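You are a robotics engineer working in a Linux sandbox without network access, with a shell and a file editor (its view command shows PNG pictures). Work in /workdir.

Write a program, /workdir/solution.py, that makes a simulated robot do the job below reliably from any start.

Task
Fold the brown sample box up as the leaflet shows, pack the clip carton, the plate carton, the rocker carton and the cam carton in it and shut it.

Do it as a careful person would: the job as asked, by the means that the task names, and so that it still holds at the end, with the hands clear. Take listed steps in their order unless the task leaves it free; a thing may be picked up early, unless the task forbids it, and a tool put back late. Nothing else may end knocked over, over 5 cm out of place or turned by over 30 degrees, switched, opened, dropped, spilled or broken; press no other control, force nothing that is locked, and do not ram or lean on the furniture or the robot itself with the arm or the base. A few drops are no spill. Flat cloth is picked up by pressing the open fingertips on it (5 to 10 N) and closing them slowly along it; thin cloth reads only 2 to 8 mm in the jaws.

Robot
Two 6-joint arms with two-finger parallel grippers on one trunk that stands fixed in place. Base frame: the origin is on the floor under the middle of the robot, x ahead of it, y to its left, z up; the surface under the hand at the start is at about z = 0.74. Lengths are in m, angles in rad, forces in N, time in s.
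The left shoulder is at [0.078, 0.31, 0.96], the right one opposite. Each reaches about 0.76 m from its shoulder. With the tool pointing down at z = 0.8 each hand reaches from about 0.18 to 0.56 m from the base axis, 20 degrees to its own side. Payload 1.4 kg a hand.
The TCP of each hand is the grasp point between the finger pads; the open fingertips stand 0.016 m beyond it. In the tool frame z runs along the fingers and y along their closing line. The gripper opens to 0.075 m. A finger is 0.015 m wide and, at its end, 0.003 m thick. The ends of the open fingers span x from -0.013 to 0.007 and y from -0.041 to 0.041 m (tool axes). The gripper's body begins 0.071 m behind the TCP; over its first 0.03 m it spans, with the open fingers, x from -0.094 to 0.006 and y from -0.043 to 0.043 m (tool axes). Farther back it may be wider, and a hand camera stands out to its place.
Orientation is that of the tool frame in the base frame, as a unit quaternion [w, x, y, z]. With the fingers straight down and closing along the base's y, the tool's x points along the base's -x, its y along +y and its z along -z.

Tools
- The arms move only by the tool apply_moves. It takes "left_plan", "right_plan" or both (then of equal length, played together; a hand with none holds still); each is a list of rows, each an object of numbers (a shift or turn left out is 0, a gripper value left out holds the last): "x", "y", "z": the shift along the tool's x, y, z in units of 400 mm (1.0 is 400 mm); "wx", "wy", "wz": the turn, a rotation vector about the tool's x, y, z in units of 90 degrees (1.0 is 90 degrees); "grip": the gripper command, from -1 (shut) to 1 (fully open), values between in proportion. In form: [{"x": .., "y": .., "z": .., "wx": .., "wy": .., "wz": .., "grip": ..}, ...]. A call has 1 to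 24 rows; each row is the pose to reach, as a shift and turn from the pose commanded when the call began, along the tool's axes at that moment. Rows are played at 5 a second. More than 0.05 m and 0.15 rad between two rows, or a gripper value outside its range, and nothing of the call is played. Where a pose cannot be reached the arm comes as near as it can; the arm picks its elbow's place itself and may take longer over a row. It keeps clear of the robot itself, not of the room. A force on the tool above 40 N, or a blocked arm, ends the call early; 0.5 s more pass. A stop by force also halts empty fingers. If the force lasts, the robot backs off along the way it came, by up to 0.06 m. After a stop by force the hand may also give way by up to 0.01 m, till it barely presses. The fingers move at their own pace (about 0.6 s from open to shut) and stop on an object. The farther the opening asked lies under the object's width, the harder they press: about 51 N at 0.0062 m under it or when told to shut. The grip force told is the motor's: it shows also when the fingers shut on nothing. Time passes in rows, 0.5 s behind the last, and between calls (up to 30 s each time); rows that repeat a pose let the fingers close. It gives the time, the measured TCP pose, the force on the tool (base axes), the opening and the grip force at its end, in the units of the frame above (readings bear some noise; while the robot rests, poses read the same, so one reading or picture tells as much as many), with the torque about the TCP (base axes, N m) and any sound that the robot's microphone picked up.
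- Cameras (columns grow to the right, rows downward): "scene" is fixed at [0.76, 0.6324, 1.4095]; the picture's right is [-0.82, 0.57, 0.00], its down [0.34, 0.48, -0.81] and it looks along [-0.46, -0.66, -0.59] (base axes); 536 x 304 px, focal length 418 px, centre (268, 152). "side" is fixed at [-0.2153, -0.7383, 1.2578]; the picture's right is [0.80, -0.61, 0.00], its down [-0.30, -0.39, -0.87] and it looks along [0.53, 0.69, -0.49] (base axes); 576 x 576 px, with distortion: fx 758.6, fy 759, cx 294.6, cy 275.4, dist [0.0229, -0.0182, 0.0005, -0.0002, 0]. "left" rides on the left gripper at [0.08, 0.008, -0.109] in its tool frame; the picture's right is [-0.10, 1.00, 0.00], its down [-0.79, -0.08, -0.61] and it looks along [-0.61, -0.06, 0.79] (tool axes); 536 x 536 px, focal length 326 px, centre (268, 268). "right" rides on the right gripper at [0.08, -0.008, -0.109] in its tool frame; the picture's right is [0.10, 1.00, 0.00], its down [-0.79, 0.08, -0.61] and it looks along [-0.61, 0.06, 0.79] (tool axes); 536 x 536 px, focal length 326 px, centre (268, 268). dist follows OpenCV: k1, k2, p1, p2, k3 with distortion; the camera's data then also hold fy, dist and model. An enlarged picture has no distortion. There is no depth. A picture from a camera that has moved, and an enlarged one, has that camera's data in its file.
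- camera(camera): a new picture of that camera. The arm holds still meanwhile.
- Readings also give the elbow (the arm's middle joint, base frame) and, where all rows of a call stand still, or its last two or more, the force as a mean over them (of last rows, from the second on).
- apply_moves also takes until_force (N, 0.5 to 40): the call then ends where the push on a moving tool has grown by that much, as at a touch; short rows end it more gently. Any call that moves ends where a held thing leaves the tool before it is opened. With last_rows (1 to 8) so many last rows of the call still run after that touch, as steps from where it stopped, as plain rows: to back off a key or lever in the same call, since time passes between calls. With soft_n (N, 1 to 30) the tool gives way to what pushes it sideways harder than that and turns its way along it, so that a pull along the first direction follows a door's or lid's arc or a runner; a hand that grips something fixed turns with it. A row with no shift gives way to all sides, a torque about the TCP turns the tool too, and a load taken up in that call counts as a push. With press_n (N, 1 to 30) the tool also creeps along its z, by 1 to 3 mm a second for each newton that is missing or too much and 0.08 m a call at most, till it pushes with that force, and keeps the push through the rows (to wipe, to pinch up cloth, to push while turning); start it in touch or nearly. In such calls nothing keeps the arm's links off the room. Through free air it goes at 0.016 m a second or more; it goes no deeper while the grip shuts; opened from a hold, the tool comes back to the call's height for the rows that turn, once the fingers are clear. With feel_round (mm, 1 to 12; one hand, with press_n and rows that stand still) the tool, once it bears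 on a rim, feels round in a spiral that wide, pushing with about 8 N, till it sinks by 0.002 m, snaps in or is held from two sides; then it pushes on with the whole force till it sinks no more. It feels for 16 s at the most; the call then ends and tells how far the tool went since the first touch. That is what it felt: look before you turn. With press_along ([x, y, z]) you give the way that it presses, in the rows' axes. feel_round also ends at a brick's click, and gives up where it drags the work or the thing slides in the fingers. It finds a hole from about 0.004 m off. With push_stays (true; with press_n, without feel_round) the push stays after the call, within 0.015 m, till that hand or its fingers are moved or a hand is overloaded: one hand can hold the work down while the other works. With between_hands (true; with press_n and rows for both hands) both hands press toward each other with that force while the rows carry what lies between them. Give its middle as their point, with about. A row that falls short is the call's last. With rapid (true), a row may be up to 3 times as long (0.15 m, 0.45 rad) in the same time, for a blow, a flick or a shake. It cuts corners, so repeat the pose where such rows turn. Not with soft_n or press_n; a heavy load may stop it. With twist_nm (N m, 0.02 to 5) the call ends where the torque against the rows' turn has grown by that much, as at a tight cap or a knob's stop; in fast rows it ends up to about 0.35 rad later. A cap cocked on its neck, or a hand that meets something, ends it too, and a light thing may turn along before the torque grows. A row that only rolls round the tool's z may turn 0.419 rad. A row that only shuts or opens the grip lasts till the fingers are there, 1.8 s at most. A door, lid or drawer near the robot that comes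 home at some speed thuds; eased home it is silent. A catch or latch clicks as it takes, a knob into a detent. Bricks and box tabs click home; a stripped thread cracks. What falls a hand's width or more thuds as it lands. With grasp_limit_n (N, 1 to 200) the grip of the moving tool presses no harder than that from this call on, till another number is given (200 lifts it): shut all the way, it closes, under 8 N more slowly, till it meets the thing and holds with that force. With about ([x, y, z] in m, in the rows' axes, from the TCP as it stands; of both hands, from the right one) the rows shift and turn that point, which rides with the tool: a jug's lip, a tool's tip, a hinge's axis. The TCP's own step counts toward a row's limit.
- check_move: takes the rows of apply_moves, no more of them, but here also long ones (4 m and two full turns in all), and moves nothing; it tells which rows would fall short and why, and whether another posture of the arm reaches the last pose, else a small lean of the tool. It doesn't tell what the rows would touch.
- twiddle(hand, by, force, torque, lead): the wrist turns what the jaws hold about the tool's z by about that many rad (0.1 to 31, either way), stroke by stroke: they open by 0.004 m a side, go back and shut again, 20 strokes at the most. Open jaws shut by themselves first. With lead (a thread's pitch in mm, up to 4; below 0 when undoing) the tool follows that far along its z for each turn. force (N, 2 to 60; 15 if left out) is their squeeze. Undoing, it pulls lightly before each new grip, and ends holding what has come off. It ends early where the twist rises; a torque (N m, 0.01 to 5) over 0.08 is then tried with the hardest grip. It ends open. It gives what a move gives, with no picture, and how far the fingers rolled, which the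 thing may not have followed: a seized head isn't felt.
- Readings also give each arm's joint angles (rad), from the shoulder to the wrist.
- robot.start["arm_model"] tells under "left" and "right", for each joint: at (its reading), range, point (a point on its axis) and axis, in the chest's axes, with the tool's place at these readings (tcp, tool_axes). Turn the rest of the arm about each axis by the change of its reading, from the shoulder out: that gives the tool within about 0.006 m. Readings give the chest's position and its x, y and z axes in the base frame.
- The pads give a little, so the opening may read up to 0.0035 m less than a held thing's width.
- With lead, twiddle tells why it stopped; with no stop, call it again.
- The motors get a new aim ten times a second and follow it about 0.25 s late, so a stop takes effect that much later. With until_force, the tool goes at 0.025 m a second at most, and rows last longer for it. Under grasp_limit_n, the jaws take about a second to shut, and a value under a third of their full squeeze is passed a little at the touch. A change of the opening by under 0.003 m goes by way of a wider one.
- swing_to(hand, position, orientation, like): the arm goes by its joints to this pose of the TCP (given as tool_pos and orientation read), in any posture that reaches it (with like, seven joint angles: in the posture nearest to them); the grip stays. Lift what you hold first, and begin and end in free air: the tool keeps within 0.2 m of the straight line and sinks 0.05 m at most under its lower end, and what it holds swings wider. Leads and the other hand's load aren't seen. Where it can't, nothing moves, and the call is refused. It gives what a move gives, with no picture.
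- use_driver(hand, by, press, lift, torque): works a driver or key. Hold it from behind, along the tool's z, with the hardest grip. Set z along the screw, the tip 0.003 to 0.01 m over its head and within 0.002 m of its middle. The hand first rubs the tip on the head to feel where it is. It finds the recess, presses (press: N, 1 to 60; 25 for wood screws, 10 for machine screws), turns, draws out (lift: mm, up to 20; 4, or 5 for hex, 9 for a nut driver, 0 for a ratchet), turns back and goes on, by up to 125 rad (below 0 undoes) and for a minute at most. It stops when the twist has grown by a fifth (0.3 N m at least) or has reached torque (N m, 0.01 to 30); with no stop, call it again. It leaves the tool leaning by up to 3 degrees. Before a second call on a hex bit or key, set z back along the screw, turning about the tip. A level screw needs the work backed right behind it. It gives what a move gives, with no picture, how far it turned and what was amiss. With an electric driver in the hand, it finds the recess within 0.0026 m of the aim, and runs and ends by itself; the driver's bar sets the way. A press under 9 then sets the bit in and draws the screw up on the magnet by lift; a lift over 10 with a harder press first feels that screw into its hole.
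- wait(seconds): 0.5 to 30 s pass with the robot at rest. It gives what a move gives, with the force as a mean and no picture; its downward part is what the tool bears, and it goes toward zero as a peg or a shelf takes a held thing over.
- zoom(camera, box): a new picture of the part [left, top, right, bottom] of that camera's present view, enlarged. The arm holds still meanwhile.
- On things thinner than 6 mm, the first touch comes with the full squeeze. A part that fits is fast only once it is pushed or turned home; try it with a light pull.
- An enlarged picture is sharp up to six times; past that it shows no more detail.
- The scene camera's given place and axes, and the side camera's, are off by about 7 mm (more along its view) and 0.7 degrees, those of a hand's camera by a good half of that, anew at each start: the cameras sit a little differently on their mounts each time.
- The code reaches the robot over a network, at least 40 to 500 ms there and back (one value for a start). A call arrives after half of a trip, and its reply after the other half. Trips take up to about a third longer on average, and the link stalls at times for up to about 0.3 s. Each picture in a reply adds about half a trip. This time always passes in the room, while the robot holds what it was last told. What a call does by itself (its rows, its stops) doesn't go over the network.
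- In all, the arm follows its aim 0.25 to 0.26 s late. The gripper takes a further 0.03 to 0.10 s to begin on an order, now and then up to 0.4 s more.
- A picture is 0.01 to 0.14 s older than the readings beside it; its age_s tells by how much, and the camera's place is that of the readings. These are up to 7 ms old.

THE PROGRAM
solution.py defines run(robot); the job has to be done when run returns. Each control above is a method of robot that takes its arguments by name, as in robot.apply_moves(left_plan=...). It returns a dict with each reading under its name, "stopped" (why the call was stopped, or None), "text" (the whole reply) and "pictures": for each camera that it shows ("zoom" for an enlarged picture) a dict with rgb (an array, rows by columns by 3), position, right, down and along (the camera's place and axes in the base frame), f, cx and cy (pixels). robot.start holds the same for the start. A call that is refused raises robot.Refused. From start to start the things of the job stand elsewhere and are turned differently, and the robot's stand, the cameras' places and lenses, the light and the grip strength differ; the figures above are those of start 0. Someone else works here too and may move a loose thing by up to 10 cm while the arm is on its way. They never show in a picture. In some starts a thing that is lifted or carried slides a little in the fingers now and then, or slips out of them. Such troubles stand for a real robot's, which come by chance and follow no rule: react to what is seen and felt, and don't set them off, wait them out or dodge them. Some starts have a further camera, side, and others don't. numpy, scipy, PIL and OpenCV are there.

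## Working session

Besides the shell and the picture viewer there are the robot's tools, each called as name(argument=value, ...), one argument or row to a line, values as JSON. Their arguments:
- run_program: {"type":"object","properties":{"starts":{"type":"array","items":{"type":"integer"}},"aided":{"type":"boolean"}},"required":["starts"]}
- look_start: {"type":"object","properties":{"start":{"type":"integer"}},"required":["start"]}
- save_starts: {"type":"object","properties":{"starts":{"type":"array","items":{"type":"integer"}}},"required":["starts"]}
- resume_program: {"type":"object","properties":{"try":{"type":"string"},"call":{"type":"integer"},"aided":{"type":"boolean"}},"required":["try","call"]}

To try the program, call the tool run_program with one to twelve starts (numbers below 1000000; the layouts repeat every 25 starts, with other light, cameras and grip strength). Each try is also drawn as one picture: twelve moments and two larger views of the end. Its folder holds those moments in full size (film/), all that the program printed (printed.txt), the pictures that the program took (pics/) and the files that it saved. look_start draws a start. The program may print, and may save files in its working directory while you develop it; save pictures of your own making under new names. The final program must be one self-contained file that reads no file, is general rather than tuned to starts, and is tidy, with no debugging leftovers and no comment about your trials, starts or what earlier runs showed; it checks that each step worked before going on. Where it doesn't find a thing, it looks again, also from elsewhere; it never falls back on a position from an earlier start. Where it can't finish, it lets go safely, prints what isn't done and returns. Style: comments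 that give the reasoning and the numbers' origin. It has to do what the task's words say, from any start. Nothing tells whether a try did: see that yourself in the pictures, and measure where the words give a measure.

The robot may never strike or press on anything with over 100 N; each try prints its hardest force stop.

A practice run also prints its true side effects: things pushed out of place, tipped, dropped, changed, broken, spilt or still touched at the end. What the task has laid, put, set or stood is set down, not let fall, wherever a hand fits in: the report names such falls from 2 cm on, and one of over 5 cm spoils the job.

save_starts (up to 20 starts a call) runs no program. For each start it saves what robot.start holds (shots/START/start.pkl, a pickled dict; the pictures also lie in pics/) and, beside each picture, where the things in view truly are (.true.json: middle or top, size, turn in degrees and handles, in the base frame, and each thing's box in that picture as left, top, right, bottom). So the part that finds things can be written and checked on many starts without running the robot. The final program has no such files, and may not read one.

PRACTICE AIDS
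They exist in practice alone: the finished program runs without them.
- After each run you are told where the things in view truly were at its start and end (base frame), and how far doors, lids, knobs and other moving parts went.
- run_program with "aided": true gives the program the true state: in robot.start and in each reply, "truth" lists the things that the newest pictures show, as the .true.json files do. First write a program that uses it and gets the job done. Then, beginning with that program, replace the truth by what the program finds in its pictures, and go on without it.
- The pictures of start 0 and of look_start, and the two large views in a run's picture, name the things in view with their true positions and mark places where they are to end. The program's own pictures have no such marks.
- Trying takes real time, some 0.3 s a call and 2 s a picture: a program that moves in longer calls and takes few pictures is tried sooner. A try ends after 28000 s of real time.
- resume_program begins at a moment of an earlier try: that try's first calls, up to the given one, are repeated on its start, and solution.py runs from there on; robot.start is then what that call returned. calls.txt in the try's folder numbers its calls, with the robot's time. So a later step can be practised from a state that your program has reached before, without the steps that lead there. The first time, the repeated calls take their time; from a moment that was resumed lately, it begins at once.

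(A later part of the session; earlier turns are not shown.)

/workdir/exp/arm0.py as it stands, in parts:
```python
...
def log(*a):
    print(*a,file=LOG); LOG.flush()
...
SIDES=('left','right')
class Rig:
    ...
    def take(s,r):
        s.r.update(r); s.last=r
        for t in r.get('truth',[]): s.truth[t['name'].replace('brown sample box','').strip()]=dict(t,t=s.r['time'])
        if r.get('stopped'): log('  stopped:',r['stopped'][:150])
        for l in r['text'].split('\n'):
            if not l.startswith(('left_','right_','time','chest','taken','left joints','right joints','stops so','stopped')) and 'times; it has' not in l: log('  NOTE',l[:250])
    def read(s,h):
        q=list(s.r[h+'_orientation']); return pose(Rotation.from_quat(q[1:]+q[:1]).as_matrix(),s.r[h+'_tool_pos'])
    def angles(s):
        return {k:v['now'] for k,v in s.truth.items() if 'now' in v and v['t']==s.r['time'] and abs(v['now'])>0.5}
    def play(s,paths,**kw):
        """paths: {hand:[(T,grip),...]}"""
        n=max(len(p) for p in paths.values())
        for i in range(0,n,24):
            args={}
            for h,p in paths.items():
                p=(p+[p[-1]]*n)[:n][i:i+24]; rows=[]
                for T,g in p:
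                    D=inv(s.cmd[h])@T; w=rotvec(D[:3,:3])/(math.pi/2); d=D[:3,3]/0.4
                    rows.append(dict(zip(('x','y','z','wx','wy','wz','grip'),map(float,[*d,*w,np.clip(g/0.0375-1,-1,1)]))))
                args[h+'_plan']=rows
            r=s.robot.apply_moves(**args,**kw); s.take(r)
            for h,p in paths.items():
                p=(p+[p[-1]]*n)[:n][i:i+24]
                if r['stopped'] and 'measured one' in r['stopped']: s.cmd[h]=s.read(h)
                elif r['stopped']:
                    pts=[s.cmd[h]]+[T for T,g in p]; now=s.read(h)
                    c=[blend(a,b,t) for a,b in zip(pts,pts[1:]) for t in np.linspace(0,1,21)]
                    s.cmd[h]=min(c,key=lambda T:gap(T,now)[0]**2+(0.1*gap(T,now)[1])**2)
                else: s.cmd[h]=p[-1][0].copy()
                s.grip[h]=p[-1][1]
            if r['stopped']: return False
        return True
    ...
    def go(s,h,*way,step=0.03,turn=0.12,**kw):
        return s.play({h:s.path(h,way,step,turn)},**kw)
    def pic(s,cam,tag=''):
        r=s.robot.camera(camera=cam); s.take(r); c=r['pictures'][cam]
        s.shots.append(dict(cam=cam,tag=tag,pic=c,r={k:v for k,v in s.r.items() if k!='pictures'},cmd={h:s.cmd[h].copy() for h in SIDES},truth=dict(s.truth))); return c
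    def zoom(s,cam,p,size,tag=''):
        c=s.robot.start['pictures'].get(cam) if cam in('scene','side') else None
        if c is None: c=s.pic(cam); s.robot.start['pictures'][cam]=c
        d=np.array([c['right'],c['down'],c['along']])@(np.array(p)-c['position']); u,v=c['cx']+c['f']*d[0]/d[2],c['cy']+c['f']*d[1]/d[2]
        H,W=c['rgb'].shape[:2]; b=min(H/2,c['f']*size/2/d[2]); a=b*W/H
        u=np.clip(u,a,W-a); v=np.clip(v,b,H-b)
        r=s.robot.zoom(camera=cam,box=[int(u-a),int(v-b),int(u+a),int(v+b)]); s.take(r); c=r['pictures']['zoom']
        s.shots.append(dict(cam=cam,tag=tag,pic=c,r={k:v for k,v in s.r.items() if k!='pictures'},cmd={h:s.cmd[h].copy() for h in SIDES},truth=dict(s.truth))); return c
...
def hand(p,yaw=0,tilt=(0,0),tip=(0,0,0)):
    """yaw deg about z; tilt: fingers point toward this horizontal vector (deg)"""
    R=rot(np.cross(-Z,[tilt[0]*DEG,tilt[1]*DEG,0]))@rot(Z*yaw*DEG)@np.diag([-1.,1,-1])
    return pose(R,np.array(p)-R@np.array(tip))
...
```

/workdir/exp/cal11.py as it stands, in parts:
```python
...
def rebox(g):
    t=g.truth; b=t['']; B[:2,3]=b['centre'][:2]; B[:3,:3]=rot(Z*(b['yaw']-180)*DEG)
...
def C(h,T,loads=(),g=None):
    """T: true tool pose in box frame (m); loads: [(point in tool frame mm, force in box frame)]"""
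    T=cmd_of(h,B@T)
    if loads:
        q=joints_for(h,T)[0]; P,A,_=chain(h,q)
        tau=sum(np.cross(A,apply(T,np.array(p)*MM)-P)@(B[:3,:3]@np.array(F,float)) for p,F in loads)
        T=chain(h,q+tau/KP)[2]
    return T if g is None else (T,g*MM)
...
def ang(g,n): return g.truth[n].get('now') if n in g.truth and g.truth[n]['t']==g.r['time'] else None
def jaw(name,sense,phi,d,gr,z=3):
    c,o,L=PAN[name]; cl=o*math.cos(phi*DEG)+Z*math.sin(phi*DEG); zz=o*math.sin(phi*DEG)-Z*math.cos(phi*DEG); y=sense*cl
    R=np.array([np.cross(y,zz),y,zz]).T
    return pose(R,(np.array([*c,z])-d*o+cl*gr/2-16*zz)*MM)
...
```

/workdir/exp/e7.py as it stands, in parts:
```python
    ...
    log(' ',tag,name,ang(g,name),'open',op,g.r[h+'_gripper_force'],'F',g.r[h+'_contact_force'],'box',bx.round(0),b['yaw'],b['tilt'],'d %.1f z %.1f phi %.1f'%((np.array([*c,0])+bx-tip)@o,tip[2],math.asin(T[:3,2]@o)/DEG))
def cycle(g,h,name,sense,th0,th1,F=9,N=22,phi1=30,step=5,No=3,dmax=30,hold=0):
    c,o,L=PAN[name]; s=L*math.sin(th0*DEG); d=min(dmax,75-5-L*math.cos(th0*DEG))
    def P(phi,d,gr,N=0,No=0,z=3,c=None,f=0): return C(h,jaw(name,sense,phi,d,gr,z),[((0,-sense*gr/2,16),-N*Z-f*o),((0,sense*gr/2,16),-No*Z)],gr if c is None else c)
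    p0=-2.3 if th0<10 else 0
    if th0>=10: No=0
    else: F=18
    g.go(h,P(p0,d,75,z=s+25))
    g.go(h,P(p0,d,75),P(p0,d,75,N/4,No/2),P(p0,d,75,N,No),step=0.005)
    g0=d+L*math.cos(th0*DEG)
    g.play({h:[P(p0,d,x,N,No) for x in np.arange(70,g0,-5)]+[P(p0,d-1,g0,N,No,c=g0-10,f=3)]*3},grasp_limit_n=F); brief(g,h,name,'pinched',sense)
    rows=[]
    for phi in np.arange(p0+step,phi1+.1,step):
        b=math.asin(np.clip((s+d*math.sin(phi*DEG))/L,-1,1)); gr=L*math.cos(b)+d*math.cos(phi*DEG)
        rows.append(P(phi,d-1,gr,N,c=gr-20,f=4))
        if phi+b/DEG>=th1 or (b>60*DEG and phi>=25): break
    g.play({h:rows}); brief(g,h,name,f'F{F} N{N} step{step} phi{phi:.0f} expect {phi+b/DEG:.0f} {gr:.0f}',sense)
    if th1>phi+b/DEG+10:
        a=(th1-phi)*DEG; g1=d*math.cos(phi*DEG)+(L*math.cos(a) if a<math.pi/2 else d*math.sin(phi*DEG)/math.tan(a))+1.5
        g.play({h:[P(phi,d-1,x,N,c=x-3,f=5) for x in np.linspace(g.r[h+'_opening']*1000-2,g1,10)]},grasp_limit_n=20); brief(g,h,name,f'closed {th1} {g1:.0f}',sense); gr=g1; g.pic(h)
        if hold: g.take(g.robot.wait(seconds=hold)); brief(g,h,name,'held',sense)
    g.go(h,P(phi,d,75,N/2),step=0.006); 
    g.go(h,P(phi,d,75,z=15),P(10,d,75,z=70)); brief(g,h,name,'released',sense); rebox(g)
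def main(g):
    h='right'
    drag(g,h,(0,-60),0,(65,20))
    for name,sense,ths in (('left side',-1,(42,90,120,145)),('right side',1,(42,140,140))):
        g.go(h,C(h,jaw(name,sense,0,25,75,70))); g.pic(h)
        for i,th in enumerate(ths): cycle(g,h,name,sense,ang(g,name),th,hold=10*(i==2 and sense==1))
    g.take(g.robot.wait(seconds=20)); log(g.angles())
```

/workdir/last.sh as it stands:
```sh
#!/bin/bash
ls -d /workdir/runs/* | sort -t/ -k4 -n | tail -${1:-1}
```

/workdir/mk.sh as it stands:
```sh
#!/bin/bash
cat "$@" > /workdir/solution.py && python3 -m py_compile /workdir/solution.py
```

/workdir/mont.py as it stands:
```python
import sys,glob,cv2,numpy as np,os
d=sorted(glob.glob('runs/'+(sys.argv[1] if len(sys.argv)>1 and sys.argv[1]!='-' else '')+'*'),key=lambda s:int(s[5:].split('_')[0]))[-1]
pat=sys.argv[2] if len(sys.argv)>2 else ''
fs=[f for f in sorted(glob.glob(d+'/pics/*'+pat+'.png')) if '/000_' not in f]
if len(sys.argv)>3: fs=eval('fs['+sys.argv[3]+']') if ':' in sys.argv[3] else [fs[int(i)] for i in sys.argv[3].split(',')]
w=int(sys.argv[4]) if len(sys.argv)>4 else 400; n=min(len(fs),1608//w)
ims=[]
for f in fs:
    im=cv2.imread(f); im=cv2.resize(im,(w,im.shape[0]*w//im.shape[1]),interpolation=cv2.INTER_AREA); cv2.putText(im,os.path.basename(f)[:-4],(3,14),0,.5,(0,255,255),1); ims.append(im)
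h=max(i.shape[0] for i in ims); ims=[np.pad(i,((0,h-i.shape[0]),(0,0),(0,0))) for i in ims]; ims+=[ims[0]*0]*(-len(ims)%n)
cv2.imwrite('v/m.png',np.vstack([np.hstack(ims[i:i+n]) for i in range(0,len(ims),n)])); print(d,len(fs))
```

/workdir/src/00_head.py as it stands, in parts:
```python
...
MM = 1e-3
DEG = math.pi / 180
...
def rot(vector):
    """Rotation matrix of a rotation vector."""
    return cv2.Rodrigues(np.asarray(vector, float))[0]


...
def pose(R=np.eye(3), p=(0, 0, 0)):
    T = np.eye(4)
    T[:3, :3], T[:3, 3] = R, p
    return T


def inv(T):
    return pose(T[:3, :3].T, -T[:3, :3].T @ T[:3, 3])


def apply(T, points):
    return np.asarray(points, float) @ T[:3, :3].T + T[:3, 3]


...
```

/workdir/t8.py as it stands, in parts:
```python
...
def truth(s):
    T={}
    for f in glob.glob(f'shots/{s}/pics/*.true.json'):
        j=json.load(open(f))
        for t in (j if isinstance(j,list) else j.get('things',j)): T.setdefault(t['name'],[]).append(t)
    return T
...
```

View /workdir/v/top.png

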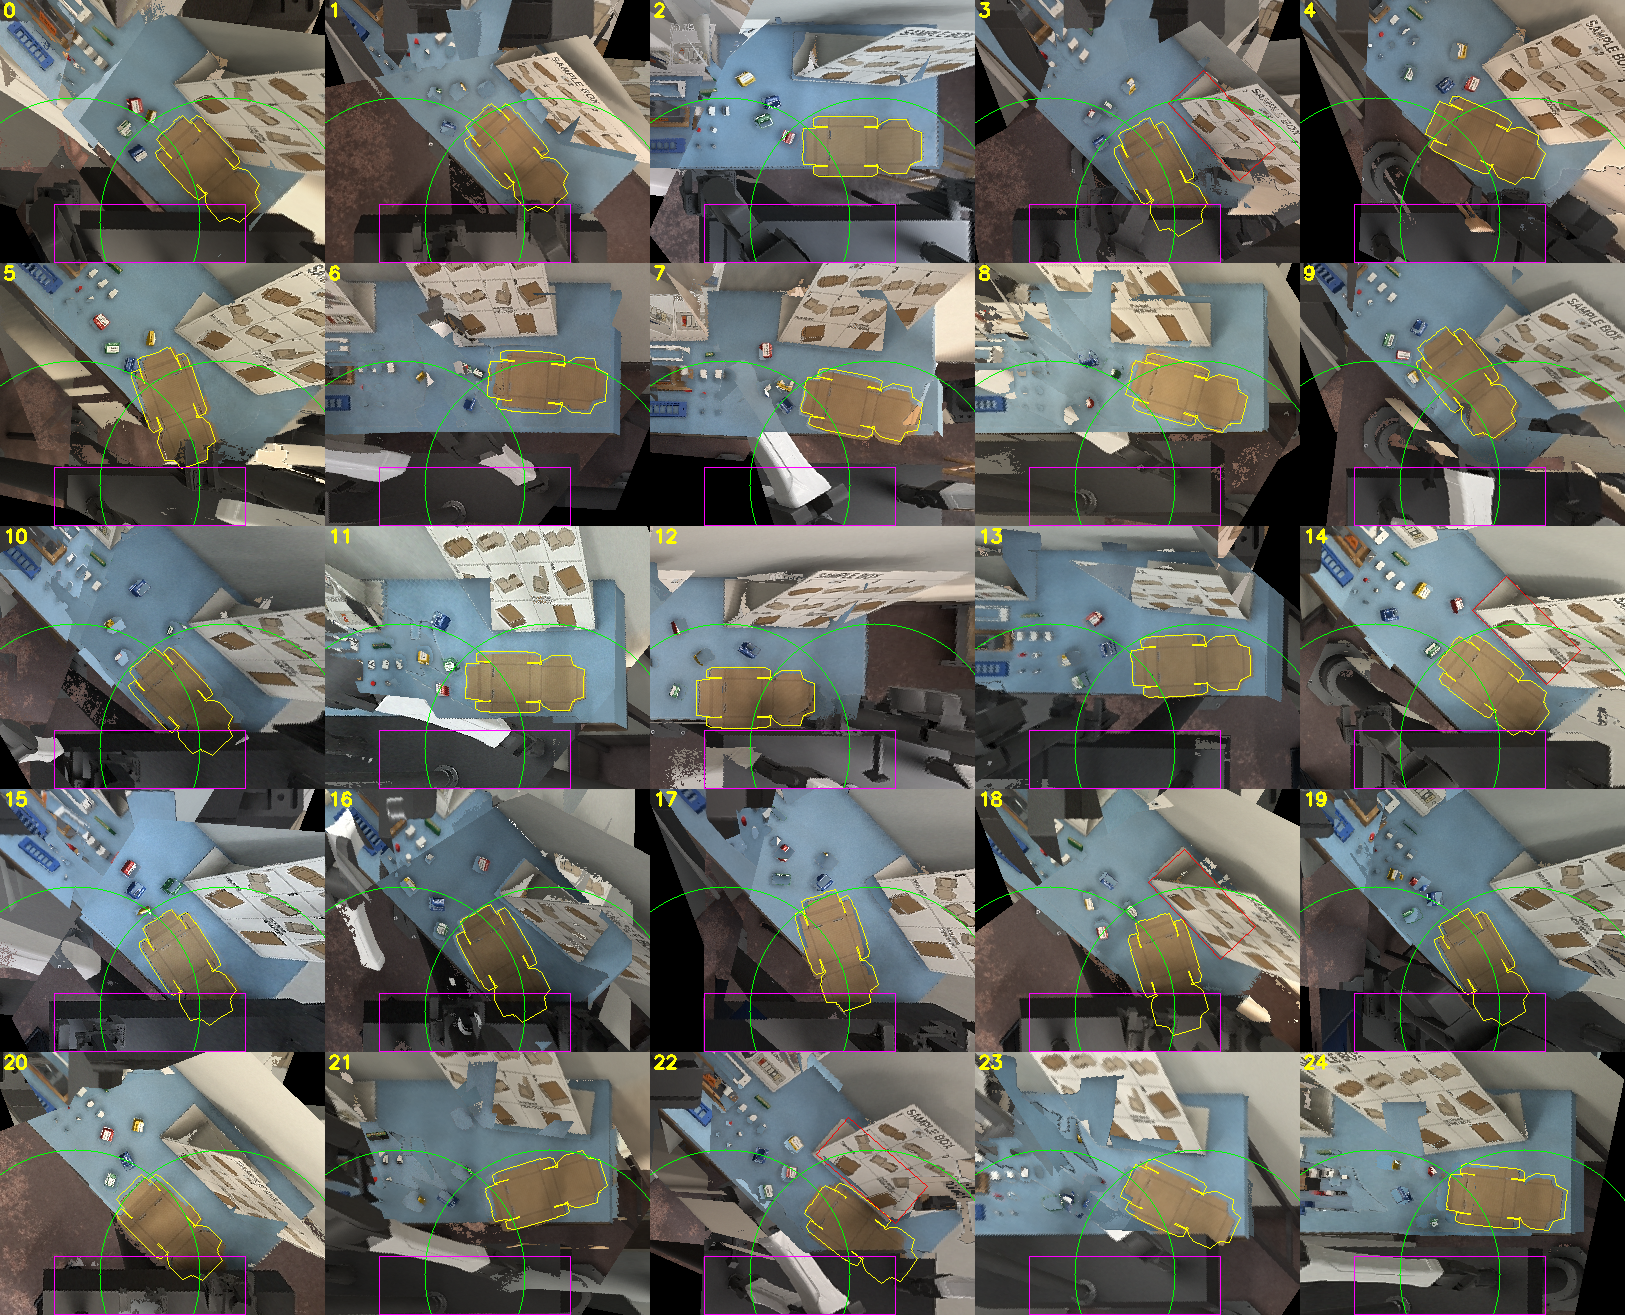

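```bash
cd /workdir && python3 - <<'E'
s=open('exp/e7.py').read()
lib=s[:s.index('def main')]
lib=lib.replace("hold=0):","hold=0,lean=0):").replace("C(h,jaw(name,sense,phi,d,gr,z),[((0,-sense*gr/2,16),-N*Z-f*o),((0,sense*gr/2,16),-No*Z)]","C(h,leaned(jaw(name,sense,phi,d,gr,z),lean),[((7*(lean>0),-sense*gr/2,16),-N*Z-f*o),((7*(lean>0),sense*gr/2,16),-No*Z)]")
lib+='''
def leaned(T,lean):
    p=np.array([0.007,0,0.016]); R=rot(-Y*lean*DEG); return T@pose(R,p-R@p)
def sync(g,h,T):
    q=Rotation.from_matrix(T[:3,:3]).as_quat(); g.take(g.robot.swing_to(hand=h,position=T[:3,3].tolist(),orientation=[float(x) for x in (q[3],*q[:3])],like=list(g.r[h+'_joint angles']))); g.cmd[h]=T.copy()
def Q(h,p,yaw=0,tilt=(0,0),F=None,gr=None,tip=(0,0,16)):
    return C(h,hand(np.array(p)*MM,yaw,tilt,np.array(tip)*MM),[(tip,F)] if F is not None else (),gr)
def hold(g,h,at,yaw,tilt,N=22,f=(0,0)):
    P=lambda z,n:Q(h,(*at,z),yaw,tilt,np.array([*f,-N])*n,0)
    g.go(h,P(110,0),P(20,0)); g.go(h,P(4,0),P(4,.25),P(4,1),step=0.006); log('hold',g.r[h+'_contact_force'])
    return lambda:(g.go(h,P(4,0),P(15,0),step=0.012),g.go(h,P(130,0)))
def show(g,tag='',at=(0,0,30),size=0.35,cam='scene'):
    g.zoom(cam,apply(B,np.array(at)*MM),size); b=g.truth['']; log(tag,(apply(inv(B),b['centre'])*1000).round(0),b['yaw'],b['tilt'],g.angles())
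def begin(g):
    for c in ('scene','side'): g.robot.start.setdefault('pictures',{})[c]=g.pic(c)
    rebox(g)
    for h in SIDES: sync(g,h,pose(p=Z*0.02)@g.read(h))
def ear(g,h,su,sv,yaw=0,tilt=(20,0),end=130):
    def P(a,z): return Q(h,(su*(82-33*math.sin(a*DEG)),sv*(73.5+33*math.cos(a*DEG)),z),yaw,tilt,None,0)
    g.go(h,P(-45,100),P(-45,24)); g.go(h,*[P(a,24) for a in np.arange(-30,end+1,10)],P(end,24)); show(g,'ear',(su*60,sv*70,30),0.2)
    g.go(h,*[P(a,24) for a in np.arange(end-20,50,-20)],P(50,100))
'''
open('exp/lib1.py','w').write(lib)
E
cat > exp/e8.py <<'E'
def main(g):
    begin(g)
    rel=hold(g,'right',(0,-150),0,(0,15))
    ear(g,'left',1,1); ear(g,'left',-1,1); rel(); show(g,'front ears'); rebox(g)
    rel=hold(g,'left',(0,140),0,(10,-20))
    ear(g,'right',1,-1); ear(g,'right',-1,-1); rel(); g.go('right',Q('right',(0,-150,150))); show(g,'back ears'); rebox(g)
    h='left'; name='inner wall'
    for th in (55,90,170):
        g.go(h,C(h,leaned(jaw(name,1,0,25,75,90),15))); g.pic(h); log(g.angles())
        cycle(g,h,name,1,(ang(g,name) or 0)+(ang(g,'wall top') or 0),th,lean=15,phi1=35)
    g.pic(h); log(g.angles()); show(g)
E
./mk.sh src/00_head.py src/10_kin.py exp/arm0.py exp/cal11.py exp/lib1.py exp/e8.py
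```

```text
(no output)
```

resume_program(
  try="019_start11",
  call=62,
  aided=true,
)

```text
start 11: the program crashed; ended at 249 s after 45 calls; force stops 0; side effects: sample box front is still touched; picture: runs/020_start11/film.png
truly, at the start (base frame, m): brown sample box middle [0.326, -0.135, 0.741], turned 179.0 degrees; clip carton middle [0.424, 0.205, 0.75], turned -6.0 degrees; brown sample box inside top [0.326, -0.136, 0.743], turned 179.0 degrees; plate carton middle [0.568, 0.138, 0.75], turned 155.0 degrees; rocker carton middle [0.296, 0.133, 0.75], turned -175.0 degrees; cam carton middle [0.393, 0.101, 0.75], turned -72.0 degrees; brown sample box right front ear middle [0.228, -0.032, 0.741], turned to -0.0 degrees (shut 90.0, open 0.0); rocker middle [0.405, 0.303, 0.747], turned -84.0 degrees; brown sample box front wall middle [0.327, -0.035, 0.741], turned to -0.0 degrees (shut 90.0, open 0.0); brown sample box wall top middle [0.328, -0.01, 0.741], turned to -0.0 degrees (shut 90.0, open 0.0); dimmer knob middle [0.33, 0.35, 0.747], turned -90.0 degrees; brown sample box right side middle [0.227, -0.134, 0.741], turned to 0.0 degrees (shut 90.0, open 0.0); brown sample box inner wall middle [0.328, 0.016, 0.741], turned to 0.0 degrees (shut 90.0, open 0.0); rocker middle [0.405, 0.359, 0.747], turned -94.0 degrees; lamp lens middle [0.33, 0.41, 0.746], turned -90.0 degrees; rocker middle [0.405, 0.415, 0.747], turned -87.0 degrees
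truly, at the end (base frame, m): brown sample box middle [0.38, -0.14, 0.742], turned 178.0 degrees; clip carton middle [0.424, 0.205, 0.75], turned -6.0 degrees; brown sample box inside top [0.38, -0.142, 0.743], turned 178.0 degrees; plate carton middle [0.568, 0.138, 0.75], turned 155.0 degrees; rocker carton middle [0.296, 0.133, 0.75], turned -175.0 degrees; cam carton middle [0.393, 0.101, 0.75], turned -72.0 degrees; brown sample box inner wall middle [0.385, 0.01, 0.746], turned to 11.0 degrees (shut 90.0, open 0.0); brown sample box wall top middle [0.384, -0.015, 0.742], turned to 1.5 degrees (shut 90.0, open 0.0); brown sample box front wall middle [0.383, -0.041, 0.741], turned to -0.0 degrees (shut 90.0, open 0.0); brown sample box right front ear middle [0.304, -0.036, 0.764], turned to 1.4 degrees (shut 90.0, open 0.0); brown sample box right back ear middle [0.297, -0.236, 0.764], turned to 1.2 degrees (shut 90.0, open 0.0); brown sample box left front ear middle [0.465, -0.041, 0.763], turned to 0.7 degrees (shut 90.0, open 0.0); brown sample box back wall middle [0.377, -0.239, 0.742], turned to -0.0 degrees (shut 90.0, open 0.0); brown sample box lid middle [0.374, -0.333, 0.741], turned to 0.0 degrees (shut 90.0, open 0.0); brown sample box right lid wing middle [0.285, -0.333, 0.742], turned to 0.2 degrees (shut 90.0, open 0.0); brown sample box left back ear middle [0.458, -0.241, 0.763], turned to 1.3 degrees (shut 90.0, open 0.0)
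truly, parts that move: brown sample box right front ear turns from 90 (shut) to 0 (open) degrees: -0 at the start, -5 to 1.5 on the way, 1.4 at the end; brown sample box front wall turns from 90 (shut) to 0 (open) degrees: -0 at the start, -0.3 to 0.9 on the way, -0 at the end; brown sample box wall top turns from 90 (shut) to 0 (open) degrees: -0 at the start, -0.4 to 1.5 on the way, 1.5 at the end; brown sample box right side turns from 90 (shut) to 0 (open) degrees: 0 at the start, 0 to 136.8 on the way, 81 at the end; brown sample box inner wall turns from 90 (shut) to 0 (open) degrees: 0 at the start, -0.1 to 11 on the way, 11 at the end; brown sample box back wall turns from 90 (shut) to 0 (open) degrees: -0 at the start, -0.1 to 0.2 on the way, -0 at the end; brown sample box left back ear turns from 90 (shut) to 0 (open) degrees: 0 at the start, -4 to 1.4 on the way, 1.3 at the end; brown sample box right back ear turns from 90 (shut) to 0 (open) degrees: 0 at the start, -5 to 2.9 on the way, 1.2 at the end
Traceback (most recent call last):
  File "solution.py", line 194, in run
    try: main(g)
         ~~~~^^^
  File "solution.py", line 302, in main
    cycle(g,h,name,1,(ang(g,name) or 0)+(ang(g,'wall top') or 0),th,lean=15,phi1=35)
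    ~~~~~^^^^^^^^^^^^^^^^^^^^^^^^^^^^^^^^^^^^^^^^^^^^^^^^^^^^^^^^^^^^^^^^^^^^^^^^^^^
  File "solution.py", line 259, in cycle
    g.play({h:[P(p0,d,x,N,No) for x in np.arange(70,g0,-5)]+[P(p0,d-1,g0,N,No,c=g0-10,f=3)]*3},grasp_limit_n=F); brief(g,h,name,'pinched',sense)
    ~~~~~~^^^^^^^^^^^^^^^^^^^^^^^^^^^^^^^^^^^^^^^^^^^^^^^^^^^^^^^^^^^^^^^^^^^^^^^^^^^^^^^^^^^^^^^^^^^^^^^^^^^^^
  File "solution.py", line 153, in play
    r=s.robot.apply_moves(**args,**kw); s.take(r)
Refused: row 1 steps farther than a row can; nothing moved
```

```bash
cd /workdir && cat $(./last.sh)/log.txt | cut -c1-260; python3 mont.py - '' 2:14 400
```

```text
hold [1.0, -0.2, 21.3]
ear [ 0. -0.  2.] 179.0 0 {'right back ear': -0.7, 'left side': 112.8, 'left back ear': -0.9, 'left front ear': 1.5}
  NOTE left hand out of reach, approached as far as the arm can: row 9 (row 9: the arm would meet the robot's body; short by 0.011 m and 0.0 rad)
ear [-2.  1.  1.] 179.0 0 {'right side': 122.6, 'right back ear': -0.7, 'right front ear': 1.0, 'left back ear': -0.9}
front ears [-2.  1.  2.] 179.0 0 {'right side': 81.1, 'right back ear': -0.7, 'right front ear': 1.5, 'inner wall': 0.9, 'left back ear': -0.9}
hold [-1.1, 0.1, 18.8]
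ear [0. 0. 2.] 179.0 0 {'right front ear': 1.5, 'left side': 113.3, 'left back ear': 1.4, 'left front ear': 0.8}
  NOTE right hand out of reach, approached as far as the arm can: row 9 (row 9: the arm would meet the robot's body; short by 0.011 m and 0.0 rad)
  NOTE right hand out of reach, approached as far as the arm can: row 2 (row 2: the arm would meet the robot's body; short by 0.007 m and 0.0 rad)
ear [-6. -1.  2.] 177.0 0 {'right side': 81.1, 'right back ear': 2.5, 'right front ear': 1.4, 'left front ear': 0.8}
  NOTE right hand out of reach, approached as far as the arm can: row 1 (row 1: the arm would meet the robot's body; short by 0.011 m and 0.0 rad)
back ears [ 0. -5.  2.] 179.0 0 {'right back ear': 1.3, 'right front ear': 1.4, 'left back ear': 1.3, 'left front ear': 0.7}
{'right back ear': 1.3, 'right front ear': 1.4, 'left back ear': 1.3, 'left front ear': 0.7}
  pinched inner wall 0.2 open 0.0624 16.0 F [2.0, 1.5, 20.6] box [-0.  1.  2.] 180.0 0 d 12.5 z 3.6 phi -1.6
  F18 N22 step5 phi33 expect 46 65 inner wall 11.0 open 0.0444 0.0 F [-1.0, 5.9, 13.3] box [  2. -11.   2.] 178.0 0 d -5.9 z -11.0 phi 32.6
  OUT OF REACH left -0.04912734369273086
  OUT OF REACH left -0.20548243620562023
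  NOTE left hand out of reach, approached as far as the arm can: row 1 (row 1: joint 4 at its end (1 is at the shoulder); short by 0.018 m and 0.017 rad)
  released inner wall 11.0 open 0.0747 0.0 F [2.8, -5.0, 6.5] box [  2. -11.   2.] 178.0 0 d 10.0 z 6.2 phi 31.0
{'right back ear': 1.2, 'right front ear': 1.4, 'wall top': 1.3, 'inner wall': 11.0, 'left back ear': 1.3, 'left front ear': 0.7}
  stopped: stopped in row 18 (left hand): the arm was blocked (hand on something outside); the commanded pose is now the measured one
runs/020_start11 8
```

View /workdir/v/m.png

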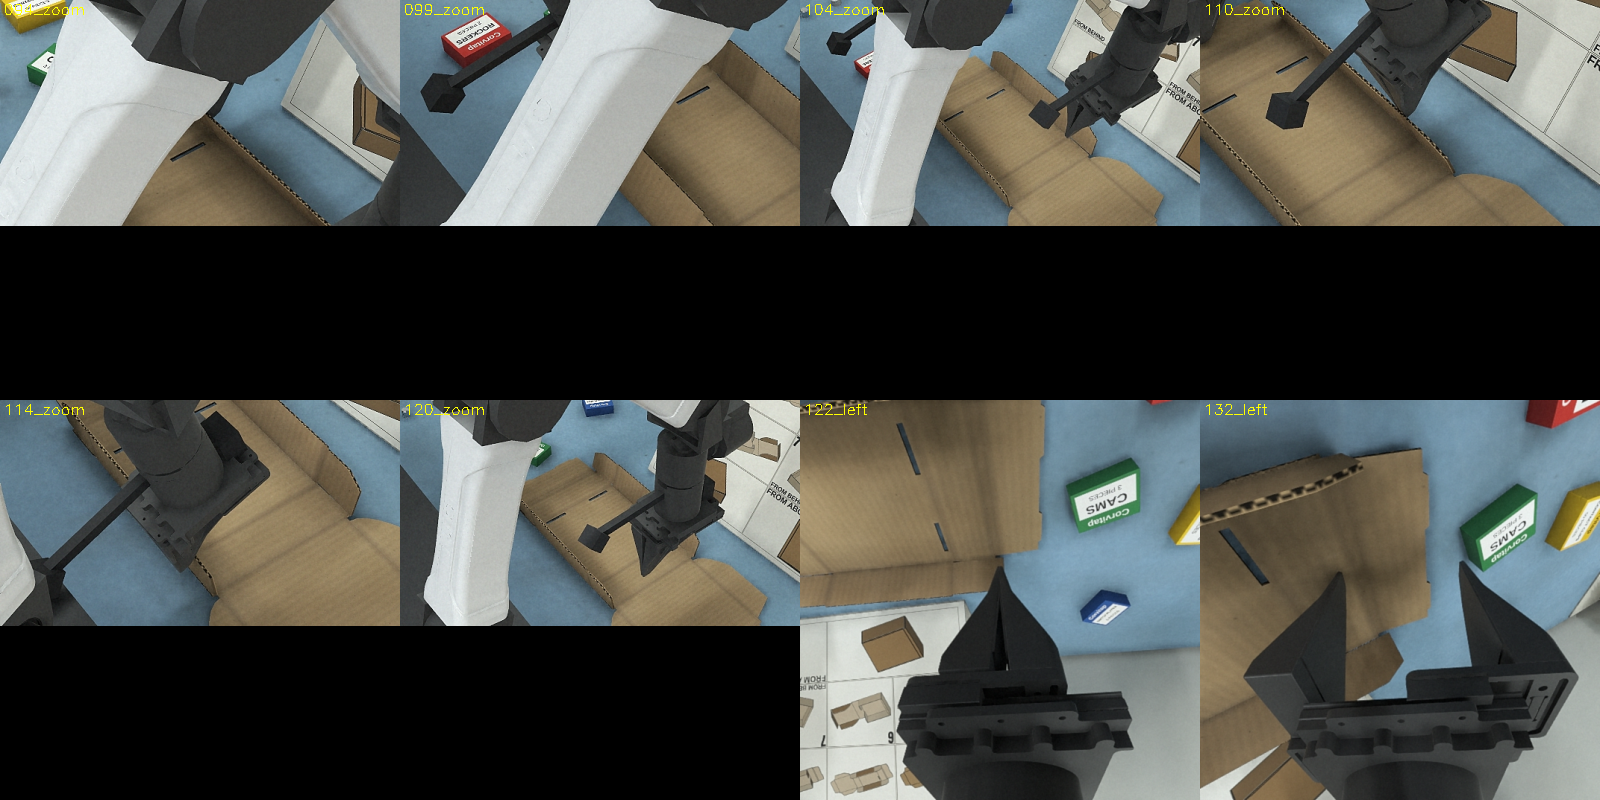

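```bash
cd /workdir && python3 - <<'E'
s=open('exp/lib1.py').read()
s=s[:s.index('def ear(')]+'''
def ear(g,h,su,sv,sx,end=150,yaw=50,z=26):
    """sx=+1: straight edge faces the hinge"""
    Hh=np.array([su*77.5,sv*73.5,z]); L=58 if sv>0 else 51.5
    e=lambda a:np.array([-su*math.sin(a*DEG),sv*math.cos(a*DEG),0]); o=-e(yaw+90); x=-sx*e(yaw); R=np.array([x,np.cross(-Z,x),-Z]).T
    r0=L-22 if sx>0 else L-15; near=7 if sx>0 else 21
    def P(p,gr,F=0*Z): return C(h,pose(R,(p+16*Z)*MM),[((0,0,16),F)],gr)
    g.go(h,P(Hh+r0*e(0)+70*Z+su*5*X,50),P(Hh+r0*e(0)+su*5*X,50))
    g.play({h:[P(Hh+r0*e(a),gr) for a,gr in ((0,40),(10,30),(20,22),(30,14),(40,6),(yaw,0),(yaw,0))]},grasp_limit_n=15); show(g,'gripped',(su*60,sv*70,30),0.2,'side')
    def S(a,gr=70): r=np.interp(a,[yaw,90],[r0-near,L-22]); return P(Hh+r*e(a)+near*e(yaw)-1.5*e(a+90)-o*gr/2,gr,1.5*e(a+90))
    g.go(h,S(yaw),step=0.006)
    g.go(h,*[S(a) for a in np.arange(yaw+10,end+1,10)],S(end)); g.pic(h); log('swept',g.angles())
    g.go(h,S(end-30),S(end-60),(pose(p=0.06*Z)@S(end-60)[0],0.07))
'''
open('exp/lib1.py','w').write(s)
E
cat > exp/e8.py <<'E'
def main(g):
    begin(g)
    rel=hold(g,'left',(0,158),-60,(15,-42))
    ear(g,'right',1,1,-1); ear(g,'right',-1,1,1)
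    ear(g,'right',1,-1,-1); ear(g,'right',-1,-1,1); rel(); g.go('right',Q('right',(0,-50,150))); show(g,'ears'); rebox(g)
    g.go('left',Q('left',(-50,380,200)))
    h='right'; name='inner wall'
    for th in (60,):
        g.go(h,C(h,leaned(jaw(name,1,0,25,75,90),15))); g.pic(h); log(g.angles())
        cycle(g,h,name,1,(ang(g,name) or 0)+(ang(g,'wall top') or 0),th,lean=8,phi1=40)
    g.pic(h); log(g.angles()); show(g)
E
./mk.sh src/00_head.py src/10_kin.py exp/arm0.py exp/cal11.py exp/lib1.py exp/e8.py
```

```text
(no output)
```

resume_program(
  try="019_start11",
  call=62,
  aided=true,
)

```text
start 11: the program ran to its end; ended at 262 s after 50 calls; force stops 1, the hardest at 40 N; side effects: none; picture: runs/021_start11/film.png
truly, at the start (base frame, m): brown sample box middle [0.326, -0.135, 0.741], turned 179.0 degrees; clip carton middle [0.424, 0.205, 0.75], turned -6.0 degrees; brown sample box inside top [0.326, -0.136, 0.743], turned 179.0 degrees; plate carton middle [0.568, 0.138, 0.75], turned 155.0 degrees; rocker carton middle [0.296, 0.133, 0.75], turned -175.0 degrees; cam carton middle [0.393, 0.101, 0.75], turned -72.0 degrees; brown sample box right front ear middle [0.228, -0.032, 0.741], turned to -0.0 degrees (shut 90.0, open 0.0); rocker middle [0.405, 0.303, 0.747], turned -84.0 degrees; brown sample box front wall middle [0.327, -0.035, 0.741], turned to -0.0 degrees (shut 90.0, open 0.0); brown sample box wall top middle [0.328, -0.01, 0.741], turned to -0.0 degrees (shut 90.0, open 0.0); dimmer knob middle [0.33, 0.35, 0.747], turned -90.0 degrees; brown sample box right side middle [0.227, -0.134, 0.741], turned to 0.0 degrees (shut 90.0, open 0.0); brown sample box inner wall middle [0.328, 0.016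, 0.741], turned to 0.0 degrees (shut 90.0, open 0.0); rocker middle [0.405, 0.359, 0.747], turned -94.0 degrees; lamp lens middle [0.33, 0.41, 0.746], turned -90.0 degrees; rocker middle [0.405, 0.415, 0.747], turned -87.0 degrees
truly, at the end (base frame, m): brown sample box middle [0.392, -0.137, 0.742], turned -176.0 degrees; clip carton middle [0.424, 0.205, 0.75], turned -6.0 degrees; brown sample box inside top [0.392, -0.139, 0.743], turned -176.0 degrees; plate carton middle [0.568, 0.138, 0.75], turned 155.0 degrees; rocker carton middle [0.296, 0.133, 0.75], turned -175.0 degrees; cam carton middle [0.393, 0.101, 0.75], turned -72.0 degrees; brown sample box inner wall middle [0.382, 0.013, 0.742], turned to 0.0 degrees (shut 90.0, open 0.0); brown sample box right front ear middle [0.305, -0.041, 0.764], turned to -0.6 degrees (shut 90.0, open 0.0); brown sample box wall top middle [0.384, -0.012, 0.742], turned to 0.7 degrees (shut 90.0, open 0.0); brown sample box front wall middle [0.385, -0.038, 0.742], turned to -0.1 degrees (shut 90.0, open 0.0); brown sample box left front ear middle [0.442, -0.052, 0.77], turned to 71.9 degrees (shut 90.0, open 0.0); brown sample box right side middle [0.312, -0.142, 0.764], turned to 80.0 degrees (shut 90.0, open 0.0); brown sample box left side middle [0.474, -0.132, 0.763], turned to 75.5 degrees (shut 90.0, open 0.0); rocker middle [0.405, 0.303, 0.747], turned -84.0 degrees; dimmer knob middle [0.33, 0.35, 0.747], turned -90.0 degrees; rocker middle [0.405, 0.359, 0.747], turned -94.0 degrees
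truly, parts that move: brown sample box right front ear turns from 90 (shut) to 0 (open) degrees: -0 at the start, -0.7 to -0 on the way, -0.6 at the end; brown sample box front wall turns from 90 (shut) to 0 (open) degrees: -0 at the start, -0.1 to 0.2 on the way, -0.1 at the end; brown sample box wall top turns from 90 (shut) to 0 (open) degrees: -0 at the start, -0.3 to 0.7 on the way, 0.7 at the end; brown sample box right side turns from 90 (shut) to 0 (open) degrees: 0 at the start, 0 to 90.1 on the way, 80 at the end; brown sample box inner wall turns from 90 (shut) to 0 (open) degrees: 0 at the start, -0.1 to 0.2 on the way, 0 at the end; brown sample box right back ear turns from 90 (shut) to 0 (open) degrees: -0.7 at the start, -0.7 to 0.3 on the way, 0.3 at the end; brown sample box back wall turns from 90 (shut) to 0 (open) degrees: 0.1 at the start, 0 to 0.1 on the way, 0 at the end; brown sample box left side turns from 90 (shut) to 0 (open) degrees: 74.7 at the start, 71.2 to 82.5 on the way, 75.5 at the end
```

```bash
cd /workdir && cat $(./last.sh)/log.txt | cut -c1-260; python3 mont.py - '' 2:14 400
```

```text
hold [-2.6, 2.3, 25.1]
gripped [ 0. -0.  1.] 178.0 0 {'right side': 81.1, 'right back ear': -0.7, 'right front ear': -0.7, 'left side': 79.6, 'left back ear': -0.8, 'left front ear': 40.4}
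swept {'right side': 81.1, 'right back ear': -0.7, 'right front ear': -0.7, 'left side': 71.2, 'left back ear': -0.8, 'left front ear': 138.2}
  stopped: stopped in row 15 (right hand): the force on the tool passed its limit at 40 N (the readings are from after the stop) (hand on the other arm); the com
  NOTE the right forearm leant on something, up to 12 N
  NOTE right hand out of reach, approached as far as the arm can: row 1 (row 1: the arm would meet the other arm; short by 0.034 m and 0.087 rad)
gripped [ 0. -0.  1.] 178.0 0 {'right side': 81.1, 'right back ear': -0.7, 'right front ear': -0.6, 'left side': 75.8, 'left front ear': 72.2}
swept {'right side': 81.1, 'right back ear': -0.7, 'right front ear': -0.6, 'left side': 75.8, 'left back ear': -0.8, 'left front ear': 72.2}
gripped [ 0. -0.  1.] 179.0 0 {'right side': 81.1, 'right back ear': -0.7, 'right front ear': -0.6, 'left side': 75.7, 'left back ear': -0.8, 'left front ear': 72.2}
swept {'right side': 81.1, 'right back ear': -0.7, 'right front ear': -0.6, 'left side': 75.7, 'left back ear': -0.8, 'left front ear': 72.2}
gripped [ 0. -2.  1.] 179.0 0 {'right side': 88.5, 'right back ear': -0.6, 'right front ear': -0.6, 'left front ear': 72.1}
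swept {'right side': 79.9, 'right front ear': -0.6, 'left side': 75.6, 'left back ear': -0.8, 'left front ear': 72.0}
ears [12. -4.  1.] -176.0 0 {'right side': 80.0, 'right front ear': -0.6, 'left side': 75.6, 'left back ear': -0.8, 'left front ear': 72.0}
{'right side': 80.0, 'right front ear': -0.6, 'left side': 75.6, 'left front ear': 72.0}
  pinched inner wall 0.0 open 0.0624 0.1 F [1.4, 2.8, 13.7] box [0. 0. 2.] -176.0 0 d -2.1 z 1.6 phi -1.5
  F18 N22 step5 phi38 expect 53 64 inner wall 0.0 open 0.0426 0.0 F [-0.6, 4.5, 11.1] box [-1. -4.  2.] -177.0 0 d 1.8 z 2.1 phi 32.9
  released inner wall 0.0 open 0.075 0.0 F [-3.0, -2.2, -0.6] box [ -1. -10.   2.] -176.0 0 d -13.5 z 103.5 phi 13.1
{'right side': 80.0, 'right front ear': -0.6, 'wall top': 0.7, 'left side': 75.5, 'left front ear': 71.9}
 [0. 0. 2.] -176.0 0 {'right side': 80.0, 'right front ear': -0.6, 'wall top': 0.7, 'left side': 75.5, 'left front ear': 71.9}
runs/021_start11 12
```

View /workdir/v/m.png

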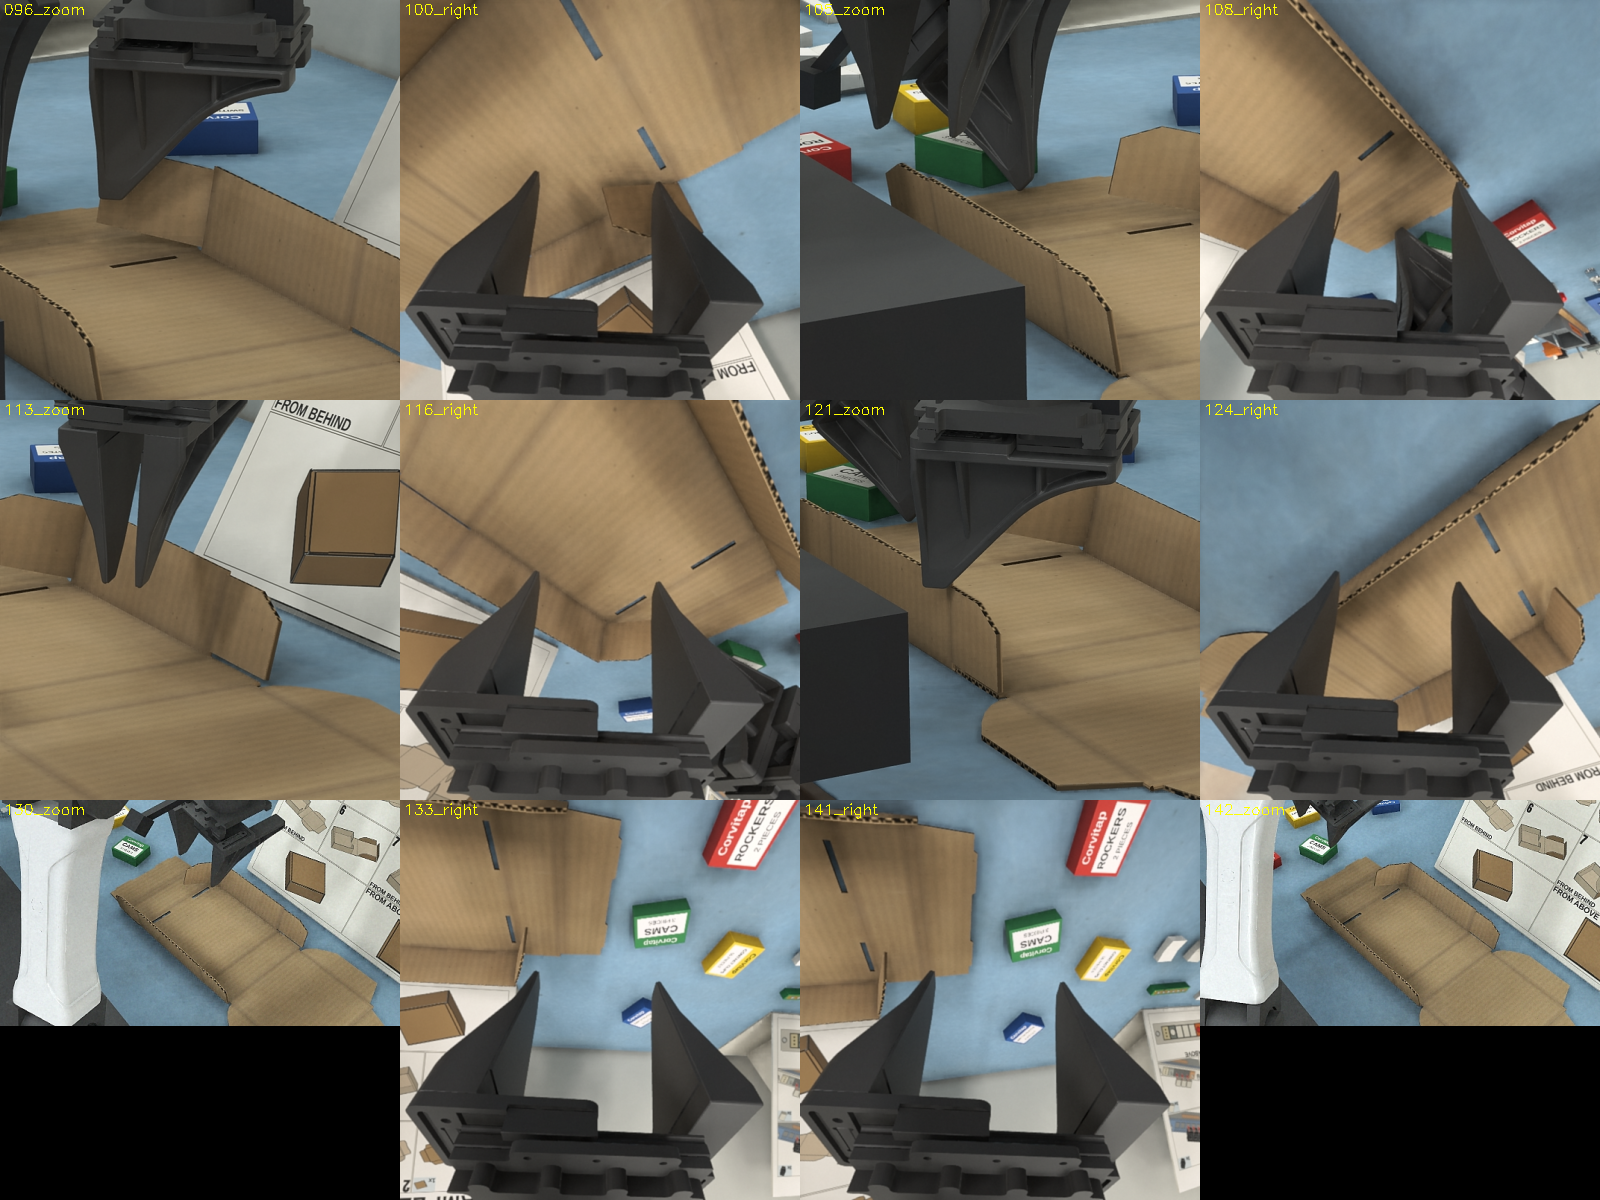

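```bash
cd /workdir && sed -i "s/if r\['stopped'\] and 'measured one' in r\['stopped'\]: s.cmd/if 'measured one' in r['text'] or 'out of reach' in r['text']: s.cmd/" exp/arm0.py && cat > exp/e8.py <<'E'
def main(g):
    begin(g)
    rel=hold(g,'right',(0,-150),0,(0,15))
    ear(g,'left',1,1,-1,end=165); ear(g,'left',-1,1,1,end=165); rel(); rebox(g)
    rel=hold(g,'left',(0,158),-60,(15,-42))
    ear(g,'right',1,-1,-1,end=165); ear(g,'right',-1,-1,1,end=165); rel(); g.go('right',Q('right',(0,-50,150))); show(g,'ears'); rebox(g)
    g.go('left',Q('left',(-50,380,200)))
    h='right'; name='inner wall'
    for th in (60,):
        g.go(h,C(h,leaned(jaw(name,1,0,25,75,90),15))); g.pic(h); log(g.angles())
        cycle(g,h,name,1,(ang(g,name) or 0)+(ang(g,'wall top') or 0),th,lean=8,phi1=40)
    g.pic(h); log(g.angles()); show(g)
E
./mk.sh src/00_head.py src/10_kin.py exp/arm0.py exp/cal11.py exp/lib1.py exp/e8.py
```

```text
(no output)
```

resume_program(
  try="019_start11",
  call=62,
  aided=true,
)

```text
start 11: the program ran to its end; ended at 274 s after 54 calls; force stops 0; side effects: none; picture: runs/022_start11/film.png
truly, at the start (base frame, m): brown sample box middle [0.326, -0.135, 0.741], turned 179.0 degrees; clip carton middle [0.424, 0.205, 0.75], turned -6.0 degrees; brown sample box inside top [0.326, -0.136, 0.743], turned 179.0 degrees; plate carton middle [0.568, 0.138, 0.75], turned 155.0 degrees; rocker carton middle [0.296, 0.133, 0.75], turned -175.0 degrees; cam carton middle [0.393, 0.101, 0.75], turned -72.0 degrees; brown sample box right front ear middle [0.228, -0.032, 0.741], turned to -0.0 degrees (shut 90.0, open 0.0); rocker middle [0.405, 0.303, 0.747], turned -84.0 degrees; brown sample box front wall middle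 [0.327, -0.035, 0.741], turned to -0.0 degrees (shut 90.0, open 0.0); brown sample box wall top middle [0.328, -0.01, 0.741], turned to -0.0 degrees (shut 90.0, open 0.0); dimmer knob middle [0.33, 0.35, 0.747], turned -90.0 degrees; brown sample box right side middle [0.227, -0.134, 0.741], turned to 0.0 degrees (shut 90.0, open 0.0); brown sample box inner wall middle [0.328, 0.016, 0.741], turned to 0.0 degrees (shut 90.0, open 0.0); rocker middle [0.405, 0.359, 0.747], turned -94.0 degrees; lamp lens middle [0.33, 0.41, 0.746], turned -90.0 degrees; rocker middle [0.405, 0.415, 0.747], turned -87.0 degrees
truly, at the end (base frame, m): brown sample box middle [0.381, -0.131, 0.742], turned 179.0 degrees; clip carton middle [0.424, 0.205, 0.75], turned -6.0 degrees; brown sample box inside top [0.381, -0.133, 0.743], turned 179.0 degrees; plate carton middle [0.568, 0.138, 0.75], turned 155.0 degrees; rocker carton middle [0.296, 0.133, 0.75], turned -175.0 degrees; cam carton middle [0.393, 0.101, 0.75], turned -72.0 degrees; brown sample box inner wall middle [0.384, 0.017, 0.752], turned to 24.4 degrees (shut 90.0, open 0.0); brown sample box wall top middle [0.383, -0.006, 0.742], turned to 2.3 degrees (shut 90.0, open 0.0); brown sample box front wall middle [0.383, -0.032, 0.742], turned to -0.0 degrees (shut 90.0, open 0.0); brown sample box right front ear middle [0.323, -0.053, 0.773], turned to 82.1 degrees (shut 90.0, open 0.0); brown sample box left front ear middle [0.468, -0.031, 0.762], turned to -0.7 degrees (shut 90.0, open 0.0); brown sample box right side middle [0.296, -0.129, 0.762], turned to 67.5 degrees (shut 90.0, open 0.0); brown sample box left side middle [0.465, -0.133, 0.763], turned to 69.5 degrees (shut 90.0, open 0.0); rocker middle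 [0.405, 0.303, 0.747], turned -84.0 degrees; dimmer knob middle [0.33, 0.35, 0.747], turned -90.0 degrees; brown sample box right back ear middle [0.318, -0.206, 0.772], turned to 83.9 degrees (shut 90.0, open 0.0)
truly, parts that move: brown sample box right front ear turns from 90 (shut) to 0 (open) degrees: -0 at the start, -0.7 to 159.9 on the way, 82.1 at the end; brown sample box front wall turns from 90 (shut) to 0 (open) degrees: -0 at the start, -0.2 to 1.8 on the way, -0 at the end; brown sample box wall top turns from 90 (shut) to 0 (open) degrees: -0 at the start, -0.3 to 5.7 on the way, 2.3 at the end; brown sample box right side turns from 90 (shut) to 0 (open) degrees: 0 at the start, 0 to 87 on the way, 67.5 at the end; brown sample box inner wall turns from 90 (shut) to 0 (open) degrees: 0 at the start, -0.1 to 55 on the way, 24.4 at the end; brown sample box right back ear turns from 90 (shut) to 0 (open) degrees: -0.7 at the start, -0.7 to 162.7 on the way, 83.9 at the end; brown sample box back wall turns from 90 (shut) to 0 (open) degrees: 0.1 at the start, -1.4 to 0.1 on the way, -0.1 at the end; brown sample box left side turns from 90 (shut) to 0 (open) degrees: 74.7 at the start, 66.9 to 84.6 on the way, 69.5 at the end
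```

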